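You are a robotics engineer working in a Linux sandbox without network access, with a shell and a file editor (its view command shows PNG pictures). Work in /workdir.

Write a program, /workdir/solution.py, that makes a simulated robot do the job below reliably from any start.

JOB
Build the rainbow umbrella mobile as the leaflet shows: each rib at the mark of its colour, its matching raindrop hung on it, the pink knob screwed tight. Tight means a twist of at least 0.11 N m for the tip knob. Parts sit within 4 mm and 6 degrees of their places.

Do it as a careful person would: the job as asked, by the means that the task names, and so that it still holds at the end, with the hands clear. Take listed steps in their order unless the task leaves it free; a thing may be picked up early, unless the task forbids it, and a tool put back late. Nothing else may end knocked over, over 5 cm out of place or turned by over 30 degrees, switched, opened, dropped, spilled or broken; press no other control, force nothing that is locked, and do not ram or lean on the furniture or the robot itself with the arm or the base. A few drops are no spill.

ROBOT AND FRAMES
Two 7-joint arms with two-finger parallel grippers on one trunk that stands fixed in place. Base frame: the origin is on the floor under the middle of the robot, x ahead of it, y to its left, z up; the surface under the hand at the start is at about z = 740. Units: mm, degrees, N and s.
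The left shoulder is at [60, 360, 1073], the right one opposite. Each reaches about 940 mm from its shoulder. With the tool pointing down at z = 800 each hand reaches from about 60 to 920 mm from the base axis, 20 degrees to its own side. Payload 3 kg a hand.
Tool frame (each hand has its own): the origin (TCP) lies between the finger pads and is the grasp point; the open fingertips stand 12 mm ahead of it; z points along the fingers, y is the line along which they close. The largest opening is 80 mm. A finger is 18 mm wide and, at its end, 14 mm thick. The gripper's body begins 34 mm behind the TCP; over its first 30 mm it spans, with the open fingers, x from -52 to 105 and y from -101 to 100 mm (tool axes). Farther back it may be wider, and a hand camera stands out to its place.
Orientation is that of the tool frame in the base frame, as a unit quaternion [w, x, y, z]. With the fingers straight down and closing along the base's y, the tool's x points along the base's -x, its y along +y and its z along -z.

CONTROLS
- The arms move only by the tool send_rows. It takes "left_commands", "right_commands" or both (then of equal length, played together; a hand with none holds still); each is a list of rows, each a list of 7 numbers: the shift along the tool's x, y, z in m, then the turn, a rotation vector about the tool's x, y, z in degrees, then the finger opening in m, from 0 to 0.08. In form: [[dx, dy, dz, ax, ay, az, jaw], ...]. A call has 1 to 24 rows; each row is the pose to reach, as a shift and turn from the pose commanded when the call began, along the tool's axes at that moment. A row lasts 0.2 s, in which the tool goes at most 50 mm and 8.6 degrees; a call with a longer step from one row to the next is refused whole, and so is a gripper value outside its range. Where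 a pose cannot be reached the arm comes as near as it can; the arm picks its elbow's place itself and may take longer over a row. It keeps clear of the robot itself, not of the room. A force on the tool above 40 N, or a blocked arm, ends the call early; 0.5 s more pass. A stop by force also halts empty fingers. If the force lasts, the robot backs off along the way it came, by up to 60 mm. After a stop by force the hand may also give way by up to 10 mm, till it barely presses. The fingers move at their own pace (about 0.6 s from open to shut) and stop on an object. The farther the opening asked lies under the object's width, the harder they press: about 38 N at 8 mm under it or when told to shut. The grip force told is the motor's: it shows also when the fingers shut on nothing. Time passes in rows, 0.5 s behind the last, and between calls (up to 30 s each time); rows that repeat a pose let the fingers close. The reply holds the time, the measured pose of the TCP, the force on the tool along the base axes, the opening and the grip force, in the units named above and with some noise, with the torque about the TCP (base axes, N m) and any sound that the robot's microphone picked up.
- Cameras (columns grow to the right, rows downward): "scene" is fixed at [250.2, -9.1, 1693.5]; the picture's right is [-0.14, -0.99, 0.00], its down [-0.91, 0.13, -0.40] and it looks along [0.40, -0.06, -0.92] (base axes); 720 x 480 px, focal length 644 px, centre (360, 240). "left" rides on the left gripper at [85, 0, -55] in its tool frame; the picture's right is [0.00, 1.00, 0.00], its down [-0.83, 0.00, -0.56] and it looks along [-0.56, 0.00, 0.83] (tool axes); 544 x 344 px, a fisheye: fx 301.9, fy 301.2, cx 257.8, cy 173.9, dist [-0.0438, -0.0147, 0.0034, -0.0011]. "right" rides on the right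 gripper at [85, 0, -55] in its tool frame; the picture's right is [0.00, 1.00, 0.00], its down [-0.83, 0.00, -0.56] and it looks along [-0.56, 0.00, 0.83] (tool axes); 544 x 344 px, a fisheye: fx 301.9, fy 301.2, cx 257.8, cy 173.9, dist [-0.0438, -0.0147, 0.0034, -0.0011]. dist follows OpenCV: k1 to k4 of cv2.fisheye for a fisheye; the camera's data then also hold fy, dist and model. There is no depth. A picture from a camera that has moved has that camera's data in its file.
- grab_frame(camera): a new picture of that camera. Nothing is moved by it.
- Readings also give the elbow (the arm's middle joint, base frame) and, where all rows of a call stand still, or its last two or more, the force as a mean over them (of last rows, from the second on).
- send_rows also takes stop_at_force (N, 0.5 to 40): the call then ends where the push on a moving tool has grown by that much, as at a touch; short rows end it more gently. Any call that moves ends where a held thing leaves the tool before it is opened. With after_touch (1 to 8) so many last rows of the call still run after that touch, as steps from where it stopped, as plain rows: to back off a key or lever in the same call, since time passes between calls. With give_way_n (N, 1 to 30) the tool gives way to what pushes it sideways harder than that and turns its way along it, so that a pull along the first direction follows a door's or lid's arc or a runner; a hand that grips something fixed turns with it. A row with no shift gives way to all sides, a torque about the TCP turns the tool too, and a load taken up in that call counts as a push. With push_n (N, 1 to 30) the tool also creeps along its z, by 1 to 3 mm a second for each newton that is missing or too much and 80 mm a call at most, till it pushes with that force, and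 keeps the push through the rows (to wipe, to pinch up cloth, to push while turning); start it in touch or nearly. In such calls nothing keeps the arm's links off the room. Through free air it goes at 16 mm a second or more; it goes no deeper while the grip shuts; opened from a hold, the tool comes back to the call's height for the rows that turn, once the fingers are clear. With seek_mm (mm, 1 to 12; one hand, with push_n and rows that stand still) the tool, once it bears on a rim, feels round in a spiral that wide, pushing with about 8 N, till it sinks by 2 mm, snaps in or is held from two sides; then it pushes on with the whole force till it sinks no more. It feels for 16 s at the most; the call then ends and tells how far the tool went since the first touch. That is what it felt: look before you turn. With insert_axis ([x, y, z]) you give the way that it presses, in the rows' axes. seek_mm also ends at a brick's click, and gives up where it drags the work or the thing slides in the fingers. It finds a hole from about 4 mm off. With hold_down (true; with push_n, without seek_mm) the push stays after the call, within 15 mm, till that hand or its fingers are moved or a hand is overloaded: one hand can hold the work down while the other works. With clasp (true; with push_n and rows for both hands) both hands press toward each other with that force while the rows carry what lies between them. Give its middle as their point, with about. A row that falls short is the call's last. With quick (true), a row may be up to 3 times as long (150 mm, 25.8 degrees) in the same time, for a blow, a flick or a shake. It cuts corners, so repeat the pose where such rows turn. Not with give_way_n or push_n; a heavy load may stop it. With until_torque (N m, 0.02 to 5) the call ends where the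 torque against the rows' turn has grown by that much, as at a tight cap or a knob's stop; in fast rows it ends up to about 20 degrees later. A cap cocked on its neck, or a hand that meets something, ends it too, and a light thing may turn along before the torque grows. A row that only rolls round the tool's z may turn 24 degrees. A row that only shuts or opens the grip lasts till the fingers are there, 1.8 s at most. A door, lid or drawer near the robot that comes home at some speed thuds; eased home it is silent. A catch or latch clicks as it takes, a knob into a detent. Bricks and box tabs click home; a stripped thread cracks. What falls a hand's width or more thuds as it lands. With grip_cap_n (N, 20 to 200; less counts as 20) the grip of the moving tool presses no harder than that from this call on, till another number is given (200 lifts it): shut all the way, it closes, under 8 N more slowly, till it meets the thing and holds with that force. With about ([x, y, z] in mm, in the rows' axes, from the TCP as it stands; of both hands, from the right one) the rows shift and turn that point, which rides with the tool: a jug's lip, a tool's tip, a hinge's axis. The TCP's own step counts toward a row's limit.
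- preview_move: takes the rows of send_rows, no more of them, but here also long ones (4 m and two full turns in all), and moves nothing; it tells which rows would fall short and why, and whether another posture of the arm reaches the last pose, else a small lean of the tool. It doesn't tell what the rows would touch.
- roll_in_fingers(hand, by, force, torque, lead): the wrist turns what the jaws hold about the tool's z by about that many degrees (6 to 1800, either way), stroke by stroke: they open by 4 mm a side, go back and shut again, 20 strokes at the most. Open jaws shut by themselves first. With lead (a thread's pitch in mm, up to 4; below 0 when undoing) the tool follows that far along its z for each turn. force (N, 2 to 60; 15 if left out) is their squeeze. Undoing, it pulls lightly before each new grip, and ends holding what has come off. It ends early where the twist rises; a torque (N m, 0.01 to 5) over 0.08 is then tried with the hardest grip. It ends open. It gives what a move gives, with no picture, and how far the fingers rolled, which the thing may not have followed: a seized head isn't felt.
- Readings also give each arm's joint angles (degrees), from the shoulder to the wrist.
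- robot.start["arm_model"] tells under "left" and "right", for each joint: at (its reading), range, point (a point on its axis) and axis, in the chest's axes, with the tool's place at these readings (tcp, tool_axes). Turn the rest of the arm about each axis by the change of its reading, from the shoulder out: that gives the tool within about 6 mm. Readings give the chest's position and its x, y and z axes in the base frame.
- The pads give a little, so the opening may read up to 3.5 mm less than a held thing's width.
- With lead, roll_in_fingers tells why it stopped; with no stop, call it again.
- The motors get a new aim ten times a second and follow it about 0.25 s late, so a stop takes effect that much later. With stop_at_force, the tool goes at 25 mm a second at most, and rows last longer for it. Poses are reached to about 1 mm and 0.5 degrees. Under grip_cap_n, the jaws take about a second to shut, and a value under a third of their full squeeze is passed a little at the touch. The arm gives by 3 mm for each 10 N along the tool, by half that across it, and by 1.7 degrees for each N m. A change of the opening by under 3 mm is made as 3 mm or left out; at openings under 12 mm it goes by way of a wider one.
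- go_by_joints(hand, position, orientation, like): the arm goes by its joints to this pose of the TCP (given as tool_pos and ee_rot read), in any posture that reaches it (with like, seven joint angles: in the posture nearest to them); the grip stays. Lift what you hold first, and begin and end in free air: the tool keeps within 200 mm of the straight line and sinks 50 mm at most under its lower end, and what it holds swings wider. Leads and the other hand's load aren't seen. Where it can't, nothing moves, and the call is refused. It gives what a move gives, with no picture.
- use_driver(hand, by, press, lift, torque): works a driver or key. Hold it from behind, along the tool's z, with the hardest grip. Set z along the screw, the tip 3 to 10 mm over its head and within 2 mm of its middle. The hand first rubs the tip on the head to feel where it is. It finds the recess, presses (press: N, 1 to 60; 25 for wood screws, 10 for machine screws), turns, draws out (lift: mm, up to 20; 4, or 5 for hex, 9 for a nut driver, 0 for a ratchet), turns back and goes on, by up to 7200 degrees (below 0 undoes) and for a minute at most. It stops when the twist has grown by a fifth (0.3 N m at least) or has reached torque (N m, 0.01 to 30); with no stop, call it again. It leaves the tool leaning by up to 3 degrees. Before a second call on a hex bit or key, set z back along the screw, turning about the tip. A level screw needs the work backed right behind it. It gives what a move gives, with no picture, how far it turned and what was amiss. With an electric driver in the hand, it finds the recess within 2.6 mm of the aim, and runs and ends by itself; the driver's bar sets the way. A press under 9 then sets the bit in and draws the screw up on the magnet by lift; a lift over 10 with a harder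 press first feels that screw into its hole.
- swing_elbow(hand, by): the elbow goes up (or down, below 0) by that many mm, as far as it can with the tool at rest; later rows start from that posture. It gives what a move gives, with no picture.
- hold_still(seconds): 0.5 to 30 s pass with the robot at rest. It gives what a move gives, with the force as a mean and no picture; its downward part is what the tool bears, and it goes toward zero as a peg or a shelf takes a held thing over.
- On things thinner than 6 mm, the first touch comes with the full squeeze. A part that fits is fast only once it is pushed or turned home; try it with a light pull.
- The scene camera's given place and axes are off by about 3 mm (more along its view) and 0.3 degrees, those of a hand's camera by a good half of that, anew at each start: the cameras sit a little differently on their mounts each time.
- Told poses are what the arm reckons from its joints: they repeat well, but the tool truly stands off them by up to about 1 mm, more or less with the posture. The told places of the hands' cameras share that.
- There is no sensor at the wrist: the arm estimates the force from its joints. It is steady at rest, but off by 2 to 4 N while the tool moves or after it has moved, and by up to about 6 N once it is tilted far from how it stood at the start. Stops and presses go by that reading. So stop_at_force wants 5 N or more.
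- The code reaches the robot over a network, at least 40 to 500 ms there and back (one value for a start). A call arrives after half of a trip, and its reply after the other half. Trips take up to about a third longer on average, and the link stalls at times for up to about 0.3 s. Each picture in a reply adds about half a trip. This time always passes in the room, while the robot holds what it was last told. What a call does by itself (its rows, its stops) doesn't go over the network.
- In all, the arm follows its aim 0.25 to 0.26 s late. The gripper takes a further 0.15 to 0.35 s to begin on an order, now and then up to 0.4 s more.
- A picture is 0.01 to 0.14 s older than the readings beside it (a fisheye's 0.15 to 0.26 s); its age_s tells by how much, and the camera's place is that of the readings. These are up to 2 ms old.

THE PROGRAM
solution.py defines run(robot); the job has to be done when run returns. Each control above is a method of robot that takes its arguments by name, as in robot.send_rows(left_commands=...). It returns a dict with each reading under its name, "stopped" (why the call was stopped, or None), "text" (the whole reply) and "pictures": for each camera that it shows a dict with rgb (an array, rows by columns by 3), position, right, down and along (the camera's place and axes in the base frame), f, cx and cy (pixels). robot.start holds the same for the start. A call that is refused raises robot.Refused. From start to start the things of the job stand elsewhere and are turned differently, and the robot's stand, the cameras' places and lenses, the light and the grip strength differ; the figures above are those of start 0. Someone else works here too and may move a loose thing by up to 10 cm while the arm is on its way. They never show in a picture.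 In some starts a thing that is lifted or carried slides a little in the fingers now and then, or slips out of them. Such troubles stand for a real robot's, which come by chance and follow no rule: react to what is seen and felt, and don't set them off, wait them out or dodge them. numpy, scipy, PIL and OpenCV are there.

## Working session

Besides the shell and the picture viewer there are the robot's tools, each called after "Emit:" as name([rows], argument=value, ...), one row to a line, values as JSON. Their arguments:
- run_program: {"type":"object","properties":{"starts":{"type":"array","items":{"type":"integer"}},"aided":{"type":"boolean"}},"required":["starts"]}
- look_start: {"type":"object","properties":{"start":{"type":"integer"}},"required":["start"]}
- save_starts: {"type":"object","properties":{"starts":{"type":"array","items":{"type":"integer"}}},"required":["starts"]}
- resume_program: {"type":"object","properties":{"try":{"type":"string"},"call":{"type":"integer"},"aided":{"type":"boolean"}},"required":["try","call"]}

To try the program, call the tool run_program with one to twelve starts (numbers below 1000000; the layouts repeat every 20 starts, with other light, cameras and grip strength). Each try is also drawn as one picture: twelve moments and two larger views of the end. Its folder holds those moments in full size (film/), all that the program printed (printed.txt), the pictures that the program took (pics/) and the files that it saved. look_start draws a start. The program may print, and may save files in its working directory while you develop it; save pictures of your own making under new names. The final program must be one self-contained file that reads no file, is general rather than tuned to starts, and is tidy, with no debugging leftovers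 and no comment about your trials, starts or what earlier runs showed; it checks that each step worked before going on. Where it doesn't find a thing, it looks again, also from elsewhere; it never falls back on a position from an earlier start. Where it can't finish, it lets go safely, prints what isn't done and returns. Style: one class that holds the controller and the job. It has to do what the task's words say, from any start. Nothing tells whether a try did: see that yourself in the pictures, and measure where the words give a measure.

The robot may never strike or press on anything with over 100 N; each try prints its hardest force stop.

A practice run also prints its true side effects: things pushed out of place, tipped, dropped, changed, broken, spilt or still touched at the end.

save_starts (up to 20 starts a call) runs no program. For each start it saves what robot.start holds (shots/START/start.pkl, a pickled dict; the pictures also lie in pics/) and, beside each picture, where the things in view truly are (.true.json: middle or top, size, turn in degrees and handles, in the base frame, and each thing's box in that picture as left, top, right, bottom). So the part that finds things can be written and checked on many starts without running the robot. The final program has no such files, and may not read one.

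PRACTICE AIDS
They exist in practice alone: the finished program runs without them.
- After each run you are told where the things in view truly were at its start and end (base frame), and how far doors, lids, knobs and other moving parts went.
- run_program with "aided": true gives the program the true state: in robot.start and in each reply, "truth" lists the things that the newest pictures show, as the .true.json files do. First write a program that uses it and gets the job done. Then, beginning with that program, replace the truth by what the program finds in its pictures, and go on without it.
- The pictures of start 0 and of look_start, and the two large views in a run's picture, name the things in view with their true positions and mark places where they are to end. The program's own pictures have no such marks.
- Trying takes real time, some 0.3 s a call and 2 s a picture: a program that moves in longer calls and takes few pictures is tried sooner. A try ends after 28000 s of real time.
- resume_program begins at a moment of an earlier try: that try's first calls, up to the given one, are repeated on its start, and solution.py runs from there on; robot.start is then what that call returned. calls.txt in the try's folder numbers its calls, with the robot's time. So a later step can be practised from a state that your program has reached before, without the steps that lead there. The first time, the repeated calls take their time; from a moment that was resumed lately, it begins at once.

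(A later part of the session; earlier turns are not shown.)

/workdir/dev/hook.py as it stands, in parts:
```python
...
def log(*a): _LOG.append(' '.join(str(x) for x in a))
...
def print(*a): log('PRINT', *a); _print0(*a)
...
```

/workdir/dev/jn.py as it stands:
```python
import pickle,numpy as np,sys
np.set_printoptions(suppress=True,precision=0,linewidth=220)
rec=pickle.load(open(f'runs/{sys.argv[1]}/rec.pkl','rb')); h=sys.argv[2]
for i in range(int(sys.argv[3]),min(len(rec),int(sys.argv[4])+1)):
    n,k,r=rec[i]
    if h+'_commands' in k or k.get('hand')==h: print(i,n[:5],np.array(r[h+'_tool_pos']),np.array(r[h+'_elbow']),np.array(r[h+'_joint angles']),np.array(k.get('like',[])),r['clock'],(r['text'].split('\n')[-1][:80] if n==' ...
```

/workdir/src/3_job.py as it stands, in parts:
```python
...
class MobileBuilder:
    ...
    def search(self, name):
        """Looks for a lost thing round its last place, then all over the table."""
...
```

View /workdir/v/a.png

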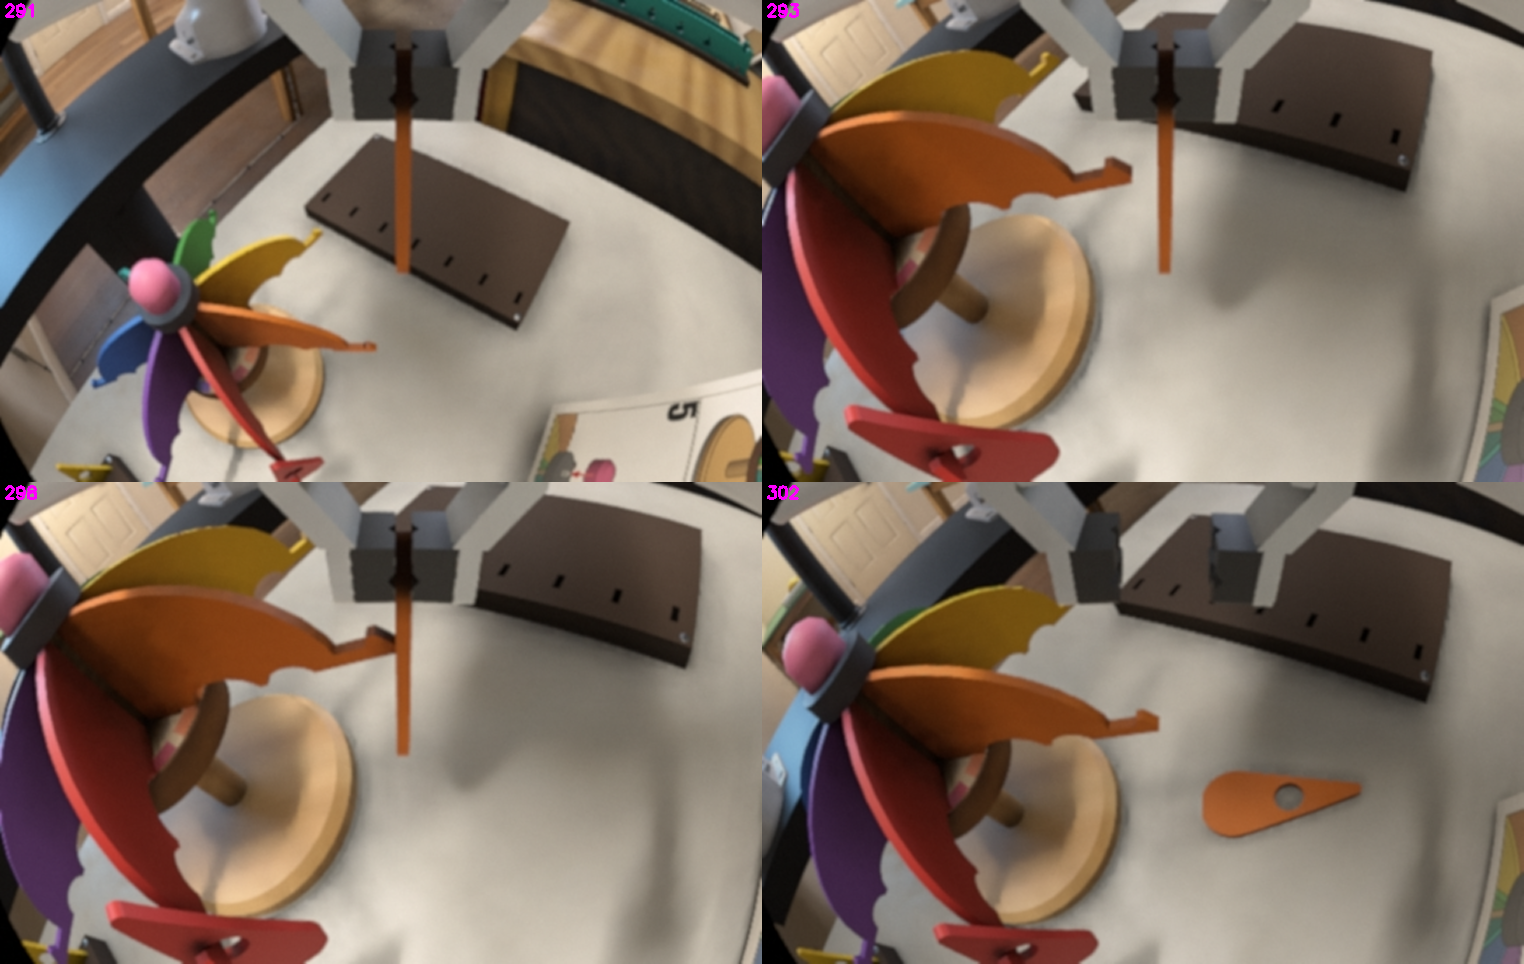

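```bash
cd /workdir; awk '/^#438 /,/^#460 /' runs/033_start507/log.txt | grep -v "head pan" | sed "s/{'stop_at_force': \([0-9]*\).0}/f\1/; s/{'hand.*like': \[[^]]*\]}//; s/  */ /g" | cut -c1-190; python3 dev/jn.py 033_start507 right 448 457
```

```text
#438 go_b r 0 p [552.8 34.2 959.6] F [-0.4 1.2 -1.2] M -0.05 w 17.8 t 899.8 
#439 send r 13 p [ 635.5 -336.2 960.1] F [-1.1 -0.2 -1.4] M -0.03 w 17.8 t 902.9 
#440 send r 5 p [ 636.1 -336.4 871.4] F [-1.6 -1.2 -0.5] M 0.18 w 17.8 t 904.5 
#441 picture right
 fit214 raindrop 6 x1 v1 d [ 0.57 1.07 0.17 0.01 -0. 0.5 ] share 0.99 n 82 at [ 636.8 -336.8 787.2 -89.5 -0. -0.1]
 fit215 raindrop 6 x1 v1 d [ 0.02 0.02 0.01 0.06 -0.02 0.33] share 0.99 n 82 at [ 636.8 -336.9 787.3 -89.1 -0. -0. ]
#442 send r 12 f8 p [ 636.9 -336.7 822.9] F [-0.5 0.1 -1. ] M -0.08 w 17.8 t 907.5 
#443 send r 2 p [ 636.8 -336.7 822.9] F [-0.9 0. -0.9] M -0.08 w 4.0 t 908.9 
#444 send r 4 p [ 636.6 -337. 847.4] F [-0.5 1. -0.4] M -0.15 w 4.0 t 910.2 
#445 send r 7 p [ 637.1 -337. 1025.6] F [-1.8 -1. -0.9] M -0.07 w 4.0 t 912.2 
#446 send r 10 p [ 464.5 -36.5 1027. ] F [-0.7 0.4 0. ] M -0.15 w 4.0 t 914.7 
#447 picture right
 fit216 stand None x16 v1 d [0.94 4.92 0.2 0.07 0.05 0.07] share 0.64 n 773 at [ 596.4 -82.1 828.2 -146.3 0. 0.1]
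 fit217 stand None x1 v1 d [ 0.14 -0.56 -0.02 0. 0. -0.15] share 1.00 n 32 at [ 596. -81.7 828.2 -146.5 0. 0.1]
 far end [0.57 0. 0.32]
 fit218 rib 6 x1 v1 d [-0.68 -0.01 -0.11 -0.79 -1.28 1.45] share 0.91 n 127 at [576.6 -75.5 828.1 163.5 0.3 -0.8]
#448 send r 9 p [467.5 -43.9 864. ] F [ 1.1 -1.2 0.1] M 0.07 w 4.0 t 917.4 
#449 picture right
 fit219 rib 6 x1 v2 d [-0.86 -0.34 -0.83 -0.9 -0.76 1.36] share 0.90 n 247 at [576.9 -75.2 827.3 163.4 0.8 -0.9]
 far end [0.31 0. 0.17]
 far end [0.31 0. 0.17]
#450 send r 4 f8 p [472. -44.3 861.6] F [-0.5 0. -0.5] M -0.1 w 4.0 t 918.9 
#451 send r 21 f7 p [490.2 -49.2 865.7] F [ 0.3 0.2 -1.3] M -0.01 w 4.0 t 923.6 
#452 picture right
 fit220 rib 6 x1 v1 d [ 0.03 -0.05 -0. 0.04 0.04 -0.04] share 0.98 n 127 at [576.9 -75.2 827.3 163.4 0.9 -0.8]
#453 send r 8 f7 p [491.9 -49.5 858.2] F [-1.3 0.4 2.3] M 0.18 w 4.0 t 925.9 
#454 send r 2 p [491.5 -49.2 858.2] F [ 1.2 -0.5 -0.9] M 0.0 w 11.9 t 926.9 STOP stopped in row 2 (right hand): the force on the tool passed its limit at 40 N (the reading
#455 send r 5 p [480.4 -46.6 896.5] F [ 0.1 0.9 -0.8] M -0.26 w 21.8 t 928.4 
#456 picture right
 fit221 raindrop 6 x1 v1 d [-0.19 -1.74 -0.67 1.15 -1.97 -0.81] share 1.00 n 101 at [ 498.1 -51.4 823.2 -107.4 -2. 1.2]
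ASKEW purple raindrop 2.3 [ 1.75 -0.18 -0.65]
===== inspect mobile
#457 send r 4 p [481. -46.3 960.1] F [ 1.2 -0.9 -0.4] M -0.2 w 79.6 t 929.9 
#458 send r 19 p [567.1 -55.1 964.8] F [-1.5 0.7 -1. ] M 0.03 w 79.6 t 934.2 
#459 picture right
#460 send r 12 p [ 563.8 -105.7 964.8] F [-0.2 0.3 0.5] M -0.01 w 79.6 t 937.2 
448 send_ [468. -44. 864.] [ 182. -266. 1361.] [ 38.  13.  -0. 139. -34.  22.  -5.] [] 917.4 
450 send_ [472. -44. 862.] [ 184. -264. 1359.] [ 38.  14.  -1. 138. -35.  22.  -4.] [] 918.9 
451 send_ [490. -49. 866.] [ 190. -265. 1357.] [ 37.  15.  -1. 136. -34.  22.  -7.] [] 923.6 
453 send_ [492. -50. 858.] [ 195. -262. 1354.] [ 37.  16.  -1. 136. -34.  21.  -6.] [] 925.9 
454 send_ [492. -49. 858.] [ 195. -262. 1354.] [ 37.  16.  -1. 136. -35.  21.  -6.] [] 926.9 
455 send_ [480. -47. 896.] [ 168. -279. 1370.] [ 36.  10.   1. 138. -31.  26.  -9.] [] 928.4 
457 send_ [481. -46. 960.] [ 133. -303. 1386.] [ 36.   2.   3. 137. -24.  34. -16.] [] 929.9 
```

```bash
cd /workdir; grep -H -B1 "passed its limit" runs/01[5-9]*/log.txt runs/02*/log.txt runs/03*/log.txt | grep -v "^--" | sed "s/runs.//; s/.log.txt//; s/{'stop_at_force': \([0-9]*\).0}/f\1/; s/stopped in row/row/; s/the force on the tool//; s/  */ /g" | cut -c1-170 | head -40
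```

```text
015_start211-#119 send l 3 p [556. -1.3 903.2] F [ 0.9 2.3 30.4] M 0.05 w 3.1 t 231.1 
015_start211:#120 send l 3 p [556.5 -1.7 903.3] F [-0.1 -0.1 1.9] M 0.03 w 2.9 t 232.4 STOP row 3 (left hand): passed its limit at 40 N (the readings
016_start310-#476 send r 4 p [482.9 72.2 959.7] F [-1.1 1. -0.2] M -0.06 w 21.8 t 1464.5 
016_start310:#477 send r 13 p [ 387.8 -197.5 1070.5] F [-1.2 1.5 -0.6] M 0.08 w 21.8 t 1467.2 STOP row 10 (right hand): passed its limit at 40 N (the readin
021_start0-#65 send l 2 p [599.8 159.5 824.6] F [ 1. 1.6 -1.1] M 0.03 w 11.6 t 137.3 
021_start0:#66 send l 2 p [600. 159.6 824.9] F [0. 0. 0.1] M 0.1 w 0.0 t 138.7 STOP row 1 (left hand): passed its limit at 40 N (the readings
033_start507-#453 send r 8 f7 p [491.9 -49.5 858.2] F [-1.3 0.4 2.3] M 0.18 w 4.0 t 925.9 
033_start507:#454 send r 2 p [491.5 -49.2 858.2] F [ 1.2 -0.5 -0.9] M 0.0 w 11.9 t 926.9 STOP row 2 (right hand): passed its limit at 40 N (the reading
```

```bash
cd /workdir; python3 - <<'E'
import glob,re,numpy as np
np.set_printoptions(suppress=True,precision=1,linewidth=200)
A=[];F=[];T=[]
for d in sorted(glob.glob('runs/033*')+glob.glob('runs/020*')):
    L=open(d+'/log.txt').read().split('\n'); ins=False
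    for i,l in enumerate(L):
        if l.startswith('===== inspect'): ins=True
        if l.startswith('ASKEW'):
            v=[float(x) for x in re.findall(r'-?\d+\.?\d*',l)]; (F if ins else A).append(v)
A=np.array(A);F=np.array(F)
for X in (A,F): print(len(X),X.mean(0),X.std(0),np.percentile(X[:,0],[50,75,90,97]),np.percentile(X[:,1],[3,25,50,75,97]))
for lo in (-4,-2,-1,0,1,2):
    m=(A[:,1]>=lo)&(A[:,1]<(lo+1 if lo>-4 else -2)); print(lo,m.sum(),A[m,0].mean().round(1),(A[m,0]>4.8).sum())
# two-view rib fits before threading, and the fit after threading
for d in sorted(glob.glob('runs/033*')):
    L=open(d+'/log.txt').read().split('\n'); out=[]; st=None
    for l in L:
        if l.startswith('====='): st=l
        m=re.search(r'fit\d+ rib \d x1 v2 d \[(.*?)\] share (\S+).*at \[(.*?)\]',l)
        if m and 'hang' in st:
            a=np.array(m[3].split(),float); out.append('%.1f/%.1f/%.1f/%s'%(a[2]-828,a[4],a[2]-828-86*np.sin(np.radians(a[4])),m[2][2:]))
    print(d[-3:],*out)
E
```

```text
117 [ 2.6  0.5 -0.  -0.4] [1.  1.3 0.4 0.4] [2.4 2.8 3.7 5.1] [-2.3 -0.4  0.6  1.6  2.5]
113 [ 2.6  3.2 -0.1 -1.6] [0.8 1.6 1.6 1. ] [2.5 3.1 3.7 4.5] [0.7 2.  2.8 4.3 5.9]
-4 7 2.3 0
-2 9 2.4 0
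-1 18 2.6 0
0 34 2.8 3
1 32 2.5 1
2 17 2.8 2
500 -0.3/2.4/-3.9/83 0.7/1.6/-1.7/92 -1.3/3.0/-5.8/71 0.3/1.3/-1.7/75 0.2/1.5/-2.1/93 0.0/1.2/-1.8/87 -0.7/2.0/-3.7/86 0.2/1.4/-1.9/92 0.5/1.2/-1.3/91
501 0.0/1.4/-2.1/96 -0.2/1.5/-2.5/81 -0.4/0.6/-1.3/89 -1.2/1.4/-3.3/89 -0.9/1.6/-3.3/93 -0.5/1.3/-2.5/96 -0.1/1.3/-2.1/89
502 0.0/1.5/-2.3/71 -0.1/0.8/-1.3/87 -0.4/0.9/-1.8/88 -0.2/1.3/-2.2/94 -0.6/1.3/-2.6/83 0.3/1.2/-1.5/93 0.5/1.6/-1.9/90
503 -0.8/1.6/-3.2/90 -0.6/1.2/-2.4/88 -0.9/1.1/-2.6/99 0.0/0.6/-0.9/84 -0.8/0.8/-2.0/96 -0.7/1.4/-2.8/91 -0.6/0.9/-2.0/96
504 -0.2/0.5/-1.0/94 -1.0/1.2/-2.8/79 -0.3/1.2/-2.1/96 -0.3/0.7/-1.4/94 -0.7/1.4/-2.8/88 -0.7/1.0/-2.2/98 -0.3/1.1/-2.0/82
505 -0.1/1.2/-1.9/96 -0.2/1.0/-1.7/73 0.2/1.2/-1.6/95 0.2/1.3/-1.8/95 -0.4/1.5/-2.7/97 0.3/0.7/-0.8/88 -1.4/1.3/-3.4/86
506 -0.9/1.3/-2.9/93 -1.1/1.5/-3.4/96 -1.0/1.3/-3.0/96 -0.5/1.7/-3.1/95 -0.4/1.5/-2.7/99 -0.4/1.5/-2.7/99 -0.6/2.0/-3.6/99 -0.1/1.7/-2.7/99 -0.7/1.7/-3.3/97
507 -0.7/1.1/-2.4/96 -0.8/1.3/-2.8/77 0.2/1.6/-2.2/97 0.1/1.0/-1.4/95 -0.3/1.2/-2.1/95 -0.7/1.2/-2.5/95 -0.2/0.7/-1.3/98 -0.7/0.8/-1.9/90
508 -0.2/0.3/-0.7/91 -1.7/1.3/-3.7/72 -1.6/1.8/-4.3/98 -1.2/0.8/-2.4/91 0.2/1.0/-1.3/81 -0.5/0.9/-1.9/98 -0.7/1.2/-2.5/83 -0.2/0.9/-1.6/75
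509 -0.1/0.6/-1.0/93 -0.1/0.8/-1.3/87 -0.2/1.0/-1.7/88 -0.3/1.1/-2.0/89 0.3/1.8/-2.4/96 0.7/1.3/-1.3/91 1.0/0.7/-0.1/89 -0.3/1.3/-2.3/97 -0.4/1.0/-1.9/94
```

```bash
cd /workdir; grep -B22 -A3 "did not go in" runs/033_start502/log.txt | grep -v "head pan" | sed "s/{'stop_at_force': \([0-9]*\).0}/f\1/; s/{'hand.*like': \[[^]]*\]}//; s/'insert_axis.*}//; s/stopped in row/row/; s/  */ /g" | cut -c1-180; grep "FOUND\|fit.* raindrop 0 x1 v4" runs/033_start502/log.txt | grep "share 0.[6-9]" | head -2 | cut -c1-170;  grep -B14 -A1 "red rib: the stand has" runs/033_start501/log.txt | grep -v "head pan" | sed "s/  */ /g" | cut -c1-170
```

```text
 fit57 rib 2 x1 v1 d [ 0.74 -0.01 6.29 -0. 0.15 -0. ] share 0.21 n 35 at [ 588.1 -17.2 1014.3 -179.5 -0.4 179.7]
 fit58 rib 2 x1 v1 d [ 0.73 -0.01 6.27 -0. -9.78 0. ] share 0.21 n 34 at [ 588.1 -17.2 1014.3 -179.6 9.6 179.6]
 fit59 rib 2 x1 v1 d [-1.82 0. -0.37 -0. 5.58 0. ] share 0.16 n 26 at [ 590.7 -17.2 1021. -179.5 -5.8 179.7]
 fit60 rib 2 x1 v1 d [-6.5 -0.07 5.97 0.01 5.61 -0. ] share 0.18 n 28 at [ 595.4 -17.2 1014.6 -179.5 -5.8 179.7]
#99 picture left
 far end [ 1.22 -0. 0.16]
#100 send l 6 p [ 542.5 -151.2 1023.6] F [-1.1 -1.3 0.7] M -0.01 w 3.1 t 235.5 
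#101 picture left
 fit61 stand None x3 v1 d [ 0.64 -0.12 0.18 -0.02 -0.03 -0.14] share 0.86 n 332 at [ 588.9 -135.5 828.2 86.9 -0. -0. ]
 fit62 stand None x1 v1 d [-0.29 -0.11 0.01 -0. 0. 0.02] share 0.89 n 93 at [ 589. -135.8 828.2 86.9 -0. -0. ]
 far end [-0.05 -0. -0.01]
#102 send l 5 p [ 542.8 -151.1 933. ] F [-1.9 -0.3 1.9] M -0.04 w 3.1 t 238.4 
#103 picture left
 fit63 stand None x3 v1 d [ 0.08 0.45 0.42 0.02 -0.04 -0.08] share 0.81 n 277 at [ 588.6 -135.7 828.4 86.8 -0. 0. ]
 fit64 stand None x1 v1 d [-0.15 0.02 -0.04 0. 0. 0.2 ] share 0.96 n 107 at [ 588.6 -135.8 828.4 87. -0. 0. ]
 far end [-0.29 -0. -0.03]
 far end [-0.29 -0. -0.03]
#104 send l 7 f8 p [ 553.4 -141.3 912.3] F [-1.5 -2.7 0.6] M -0.11 w 3.1 t 241.7 
#105 send l 3 p [ 552.9 -142.3 912.1] F [-1.8 -2.5 0.7] M 0.01 w 3.1 t 243.3 
#106 send l 20 f7 p [ 552.9 -142.4 905.1] F [-0.3 -1.9 2.7] M -0.09 w 3.1 t 246.5 STOP row 11 (left hand): the force on the tool changed by as much as was asked; the 
#107 send l 4 {'push_n': 10.0, 'seek_mm': 4.0, p [ 549.1 -144.3 903.9] F [-1.1 0.3 10.9] M 0.03 w 3.1 t 264.2 
 text: the left tool went since the first touch: [-3.7, -1.5, -1.2]
PRINT yellow rib: the yellow rib did not go in
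#108 send l 6 p [ 552.7 -143.2 928.8] F [-0.9 0.5 0.6] M 0.04 w 3.1 t 266.4 
#109 send l 10 p [ 552.7 -143.2 1023.8] F [-0.8 -0.4 -0.7] M -0.12 w 3.1 t 269.4 
#110 send l 5 p [ 589.7 -17. 1021.4] F [ 0. -0.6 0.4] M -0.02 w 3.1 t 271.3 
   fit169 raindrop 0 x1 v4 d [-0.1  -0.08  0.13 -1.62  1.38  9.36] share 0.89 n 409 at [ 709.1 -357.1  761.1  -78.1    1.3  -90.1]
   fit170 raindrop 0 x1 v4 d [ 0.3  -1.29  0.74  0.1  -0.25  7.07] share 0.91 n 434 at [ 709.1 -357.1  761.2  102.    -2.5   90.1]
#55 send l 4 p [495.3 159.9 830.7] F [ 0.5 -0.8 -0.4] M -0.08 w 3.8 t 118.1 
#56 send l 7 p [ 494. 159.7 1009.1] F [ 0.2 -0.1 -1.6] M -0.17 w 3.8 t 120.2 
#57 send l 9 p [ 507. -11.4 1007.1] F [-0.3 0.4 0.5] M -0.11 w 3.8 t 122.7 
#58 picture left
 fit32 stand None x1 v1 d [ 2.64 4.94 -0.02 -0. -0. 0.35] share 0.14 n 25 at [544.6 -38.1 828. 142.4 -0. -0. ]
 fit33 stand None x1 v1 d [ 4.33 -0.9 -0. 0. 0. -4.37] share 0.16 n 33 at [ 629.4 134.5 828. -119.4 0. 0. ]
 fit34 stand None x1 v1 d [-5.44 1.23 0. -0. 0. 0.63] share 0.13 n 28 at [605.8 133.9 828. 145.6 0. -0. ]
 fit35 stand None x1 v1 d [-3.81 -2.93 0.03 0. 0. 15.37] share 0.84 n 119 at [ 604.6 -109.4 828. 140.4 0. 0. ]
 fit36 stand None x1 v1 d [ 2.32 2.64 0. 0. 0. -4.84] share 0.10 n 20 at [547.4 135. 828. -69.8 0. 0. ]
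 fit37 stand None x1 v1 d [ 0.01 -0.01 0.02 0. 0. 0.12] share 0.84 n 119 at [ 604.6 -109.4 828. 140.5 0. 0. ]
PRINT red rib: the stand has been moved
#59 send l 7 p [ 542.9 71.1 1019.3] F [-0.6 -0.6 -0.9] M -0.04 w 0.0 t 125.1 STOP stopped in row 5 (left hand): the held thing left the tool; the commanded pose is now th
```

```bash
cd /workdir && ls && wc -l src/*.py && cat src/1_geometry.py
```

```text
dev
pics
runs
shots
solution.py
src
start0
v
  254 src/1_geometry.py
  338 src/2_vision.py
 1073 src/3_job.py
 1665 total
"""Builds the rainbow umbrella mobile: ribs, crown ring, knob, raindrops.

Everything is found with the two hand cameras. Outline models of the parts are fitted to the
edges in the pictures, first coarsely from above and then from close by before each grip and
each placing. Poses are 4 x 4 matrices; units are mm, degrees, N and s.
"""
from collections import Counter, namedtuple

import cv2
import numpy as np
from numpy.linalg import inv, norm
from scipy.optimize import linear_sum_assignment
from scipy.spatial import KDTree
from scipy.spatial.transform import Rotation


# ------------------------------------------------------------------ poses

def shift(x=0.0, y=0.0, z=0.0):
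    pose = np.eye(4)
    pose[:3, 3] = x, y, z
    return pose


def turn(x=0.0, y=0.0, z=0.0):
    """The pose turned by the rotation vector x, y, z."""
    pose = np.eye(4)
    pose[:3, :3] = Rotation.from_rotvec([x, y, z], degrees=True).as_matrix()
    return pose


def twist(step):
    return shift(*step[:3]) @ turn(*step[3:])


def untwist(pose):
    return np.r_[pose[:3, 3], Rotation.from_matrix(pose[:3, :3]).as_rotvec(degrees=True)]


def carry(pose, points):
    return np.asarray(points, float) @ pose[:3, :3].T + pose[:3, 3]


def spot(pose):
    return pose[:3, 3]


def bearing(vector):
    return np.degrees(np.arctan2(vector[1], vector[0]))


def wrap(angle, middle=0.0):
    return (angle - middle + 180.0) % 360.0 - 180.0 + middle


def lean(pose):
    """The angle between a pose's z and the vertical."""
    return np.degrees(np.arccos(np.clip(abs(pose[2, 2]), 0.0, 1.0)))


def unit(vectors):
    return vectors / np.maximum(norm(vectors, axis=-1, keepdims=True), 1e-9)


def least_turn(a, b):
    """The rotation vector that takes one direction to another."""
    axis = np.cross(a, b)
    return unit(axis) * np.degrees(np.arctan2(norm(axis), np.dot(a, b)))


def turned(pose, rotation, about):
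    """The pose turned by a rotation vector about a point."""
    return shift(*about) @ turn(*rotation) @ shift(*-about) @ pose


def arc(x, z, radius, first, last, count):
    angles = np.radians(np.linspace(first, last, count))
    return [(x + radius * np.cos(a), z + radius * np.sin(a)) for a in angles]


DOWN = turn(y=180.0)        # fingers down, hand camera toward the robot


# ------------------------------------------------------------------ shapes
# A shape has edge samples (point, tangent, the normals of the two faces that meet there and
# the outward direction), solids that hide what lies behind them, and points on its skin.

def shape(edges=(), solids=(), skin=()):
    return {"edges": np.array(edges, float).reshape(-1, 5, 3), "solids": list(solids),
            "skin": np.array(skin, float).reshape(-1, 3)}


def box(low, high):
    """A solid: its pose, its corners and no outline."""
    return np.eye(4), np.minimum(low, high), np.maximum(low, high), None


def prism(loops, half, pose=np.eye(4)):
    """A solid with an outline in x and z (four cells a mm) that reaches `half` along y."""
    low, high = np.min(loops[0], 0), np.max(loops[0], 0)
    cells = np.zeros(np.ceil((high - low)[::-1] * 4 + 1).astype(int), np.uint8)
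    cv2.fillPoly(cells, [np.int32(np.round((np.array(p) - low) * 4)) for p in loops], 1)
    return pose, np.array([low[0], -half, low[1]]), np.array([high[0], half, high[1]]), cells


def cylinder(radius, bottom, top):
    return prism([arc(0, 0, radius, 0, 360, 33)], (top - bottom) / 2,
                 shift(z=(top + bottom) / 2) @ turn(x=90))


def along(a, b, step):
    """Points on a line, each in the middle of a piece about `step` long."""
    a, b = np.array(a, float), np.array(b, float)
    count = max(1, round(norm(b - a) / step))
    return [a + (b - a) * (k + 0.5) / count for k in range(count)]


def marking(a, b, outward, facing, step=1.5):
    """Edge samples of a line that shows wherever it isn't hidden."""
    tangent, facing = unit(np.subtract(b, a)), np.array(facing, float)
    return [(p, tangent, facing, -facing, outward) for p in along(a, b, step)]


def plate(loops, half=2.0):
    """A flat part: an outline (counterclockwise) with holes (clockwise) in x and z."""
    edges, y = [], np.array([0.0, 1.0, 0.0])
    for loop in loops:
        corners = np.array([(x, 0.0, z) for x, z in loop])
        tangents = unit(np.roll(corners, -1, 0) - corners)
        walls = np.cross(y, tangents)
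        for k, (a, b) in enumerate(zip(corners, np.roll(corners, -1, 0))):
            for p in along(a, b, 2.0):
                edges += [(p + side * half * y, tangents[k], walls[k], side * y, walls[k] + side * y)
                          for side in (-1, 1)]
            if walls[k] @ tangents[k - 1] > 0.05:
                edges += [(a + part * half * y, y, walls[k - 1], walls[k], walls[k - 1] + walls[k])
                          for part in (-0.45, -0.15, 0.15, 0.45)]
    skin = np.array([edge[0] for edge in edges])[::3]
    return shape(edges, [prism(loops, half)], skin)


def lathe(profile, solids, facets=48):
    """A round part: a profile (radius, height), counterclockwise, turned about z."""
    edges, corners = [], np.array([(r, 0.0, z) for r, z in profile])
    tangents = unit(np.diff(corners, axis=0))
    walls = np.cross([0.0, 1.0, 0.0], tangents)
    before, after = turn(z=-180 / facets), turn(z=180 / facets)
    for k, wall in enumerate(walls):
        edges += [(p, tangents[k], carry(before, wall), carry(after, wall), wall)
                  for p in along(corners[k], corners[k + 1], 1.5)]
        if k:
            edges.append((corners[k], (0, 1, 0), walls[k - 1], wall, walls[k - 1] + wall))
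    edges = np.concatenate([carry(turn(z=360 * k / facets), edges) for k in range(facets)])
    return shape(edges, solids, edges[::7, 0])


def hole_shape():
    """The crown ring's hole, which shows as a darker spot."""
    rim = marking((3.25, -0.5, RING_HEIGHT), (3.25, 0.5, RING_HEIGHT), (1, 0, 0), (0, 0, 1))
    return shape([carry(turn(z=angle), rim) for angle in range(0, 360, 20)])


def ring_shape():
    """The crown ring, from the middle of its bottom."""
    ring = lathe([(0, 0), (RING_RADIUS, 0), (RING_RADIUS, RING_HEIGHT), (0, RING_HEIGHT)],
                 [cylinder(RING_RADIUS - 0.2, 0, RING_HEIGHT - 0.1)])
    return {**ring, "edges": np.concatenate([ring["edges"], hole_shape()["edges"]])}


def hub_shape():
    """The stand, from the middle of its hub's top; x points at the red mark."""
    up, edges, tones = (0, 0, 1), [], []
    inner, outer, half = SLOT_RADIUS - 6.6, SLOT_RADIUS + 6.6, 2.75
    slot = marking((inner, -1.5, 0), (inner, 1.5, 0), (-1, 0, 0), up, 1.0)
    mark = []
    for side in (-1, 1):
        slot += marking((inner + 1, side * half, 0), (outer - 1, side * half, 0), (0, side, 0), up)
        mark += list(carry(turn(z=side * 21.75), marking((30, 0, 0), (36, 0, 0), (0, side, 0), up)))
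    for angle in (-19, -16, -13, -10, 10, 13, 16, 19):
        mark += list(carry(turn(z=angle), marking((28.7, -1, 0), (28.7, 1, 0), (-1, 0, 0), up, 2)))
    for k in range(7):
        edges += list(carry(turn(z=k * SECTOR), slot + mark))
        tones += [DARK] * len(slot) + [k] * len(mark)
    drums = [(65, -88, -80), (65, -80, -74), (38, -16, -0.5), (7, 0, POST_TOP), (2.5, POST_TOP, STUD_TOP)]
    skin = [(x, y, top) for radius, _, top in drums for x, y in arc(0, 0, radius, 0, 352.5, 48)]
    return {**shape(edges, [cylinder(*drum) for drum in drums[2:]], skin), "tones": np.array(tones)}


def pads_shape(opening):
    """The black finger pads in the tool frame."""
    edges, front = [], (1, 0, 0)
    for side in (-1, 1):
        def y(depth):
            return side * (opening / 2 + depth)
        edges += marking((8.8, y(9.4), -3), (8.8, y(9.4), 9), (0, side, 0), front, 0.8)
        edges += marking((8.8, y(2), 10.45), (8.8, y(8), 10.45), (0, 0, 1), front, 0.8)
        edges += marking((-7, y(8.3), -4.3), (7, y(8.3), -4.3), (0, side, 0), (0, 0, -1), 1.2)
        edges += marking((-8.8, y(2), -4.3), (-8.8, y(7), -4.3), (-1, 0, 0), (0, 0, -1), 0.8)
    return shape(edges)


def hand_shape(opening):
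    """The gripper with its camera, as boxes in the tool frame."""
    solids = [box((-27, -102, -130), (27, 102, -34)), box((-53, -22, -130), (0, 22, -42)),
              box((-56, -56, -260), (56, 56, -105))]
    for side in (-1, 1):
        gap = side * opening / 2
        solids += [box((-9.5, gap, -5), (9.5, gap + side * 14.5, 12.5)),
                   box((-10, gap + side * 7, -12), (10, gap + side * 20, -3)),
                   box((-11.5, gap + side * 10, -36), (11.5, gap + side * 26, -12))]
    return shape(solids=solids + [box((30, -19, -110), (106, 19, -38))])


def rack_shape(length, width):
    x, y = np.meshgrid(np.linspace(-length / 2, length / 2, 25), np.linspace(-width / 2, width / 2, 13))
    return shape(solids=[box((-length / 2, -width / 2, -RACK_HEIGHT), (length / 2, width / 2, 0))],
                 skin=np.stack([x, y, 0 * x], -1))


COLOURS = ("red", "orange", "yellow", "green", "teal", "blue", "purple")   # round the hub
HUES = np.array([1.0, 25.0, 48.0, 117.0, 178.0, 222.0, 268.0, 338.0])      # these and pink
PINK, DARK = 7, 8

TABLE = 740.0
RACK_HEIGHT = 17.0
HUB_TOP = TABLE + 88.0
POST_TOP, RING_SEAT, KNOB_SEAT, STUD_TOP = 57.0, 58.0, 70.0, 79.0      # over the hub
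SLOT_RADIUS = 21.0
SECTOR = 360.0 / 7
TAB_DEPTH = 14.0
RING_RADIUS, RING_HEIGHT = 18.5, 12.0

# A rib: from the middle of its tab's root, x toward the hook. A raindrop: from its hole.
RIB_OUTLINE = [(-12, 0), (-6, 0), (-6, -12.6), (-4.6, -TAB_DEPTH), (4.6, -TAB_DEPTH), (6, -12.6), (6, 0),
               (15.4, 0), (18.5, 3.7), (23.2, 6.7), (30, 8.1), (37.3, 7.2), (43, 4.3), (46.4, 0), (49.3, 0),
               (52, 3.4), (57.4, 5.1), (63, 3.9), (66.8, 0), (91.9, 0), (93, 3), (89, 8.4), (86.4, 8.5),
               (85.4, 5), (75.8, 5), (73.4, 13), (70.2, 19.7), (65.2, 26.6), (60.1, 32), (49.9, 39.9),
               (39.6, 45.6), (29.4, 49.9), (19.2, 53), (9, 55.4), (-1.3, 57.1), (-12, 58)]
DROP_OUTLINE = arc(0, -27, 18, 166, 374, 19) + arc(0, 35.5, 2.7, 14, 166, 4)
SHAPES = {
    "rib": plate([RIB_OUTLINE]),
    "raindrop": plate([DROP_OUTLINE, arc(0, 0, 7.3, 360, 20, 18)]),
    "ring": ring_shape(),
    "knob": lathe([(0, 0), (12.9, 0), (12.9, 12.9), (12, 16.4), (9.1, 20.3), (4.8, 23), (0, 24)],
                  [cylinder(12.7, 0, 13), cylinder(8, 13, 20)]),
    "stand": hub_shape(),
    "rib rack": rack_shape(234, 124),
    "raindrop rack": rack_shape(213, 114),
}
# Where the parts stand in their racks, from the middle of the rack's top.
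RACK_PLACES = {
    "rib": [shift(35 * k, -42.5, 0) @ turn(z=90) for k in range(-3, 4)],
    "raindrop": [shift(32 * k, 32 if k % 2 else -32, 30) @ turn(z=-90) for k in range(-3, 4)],
}
```

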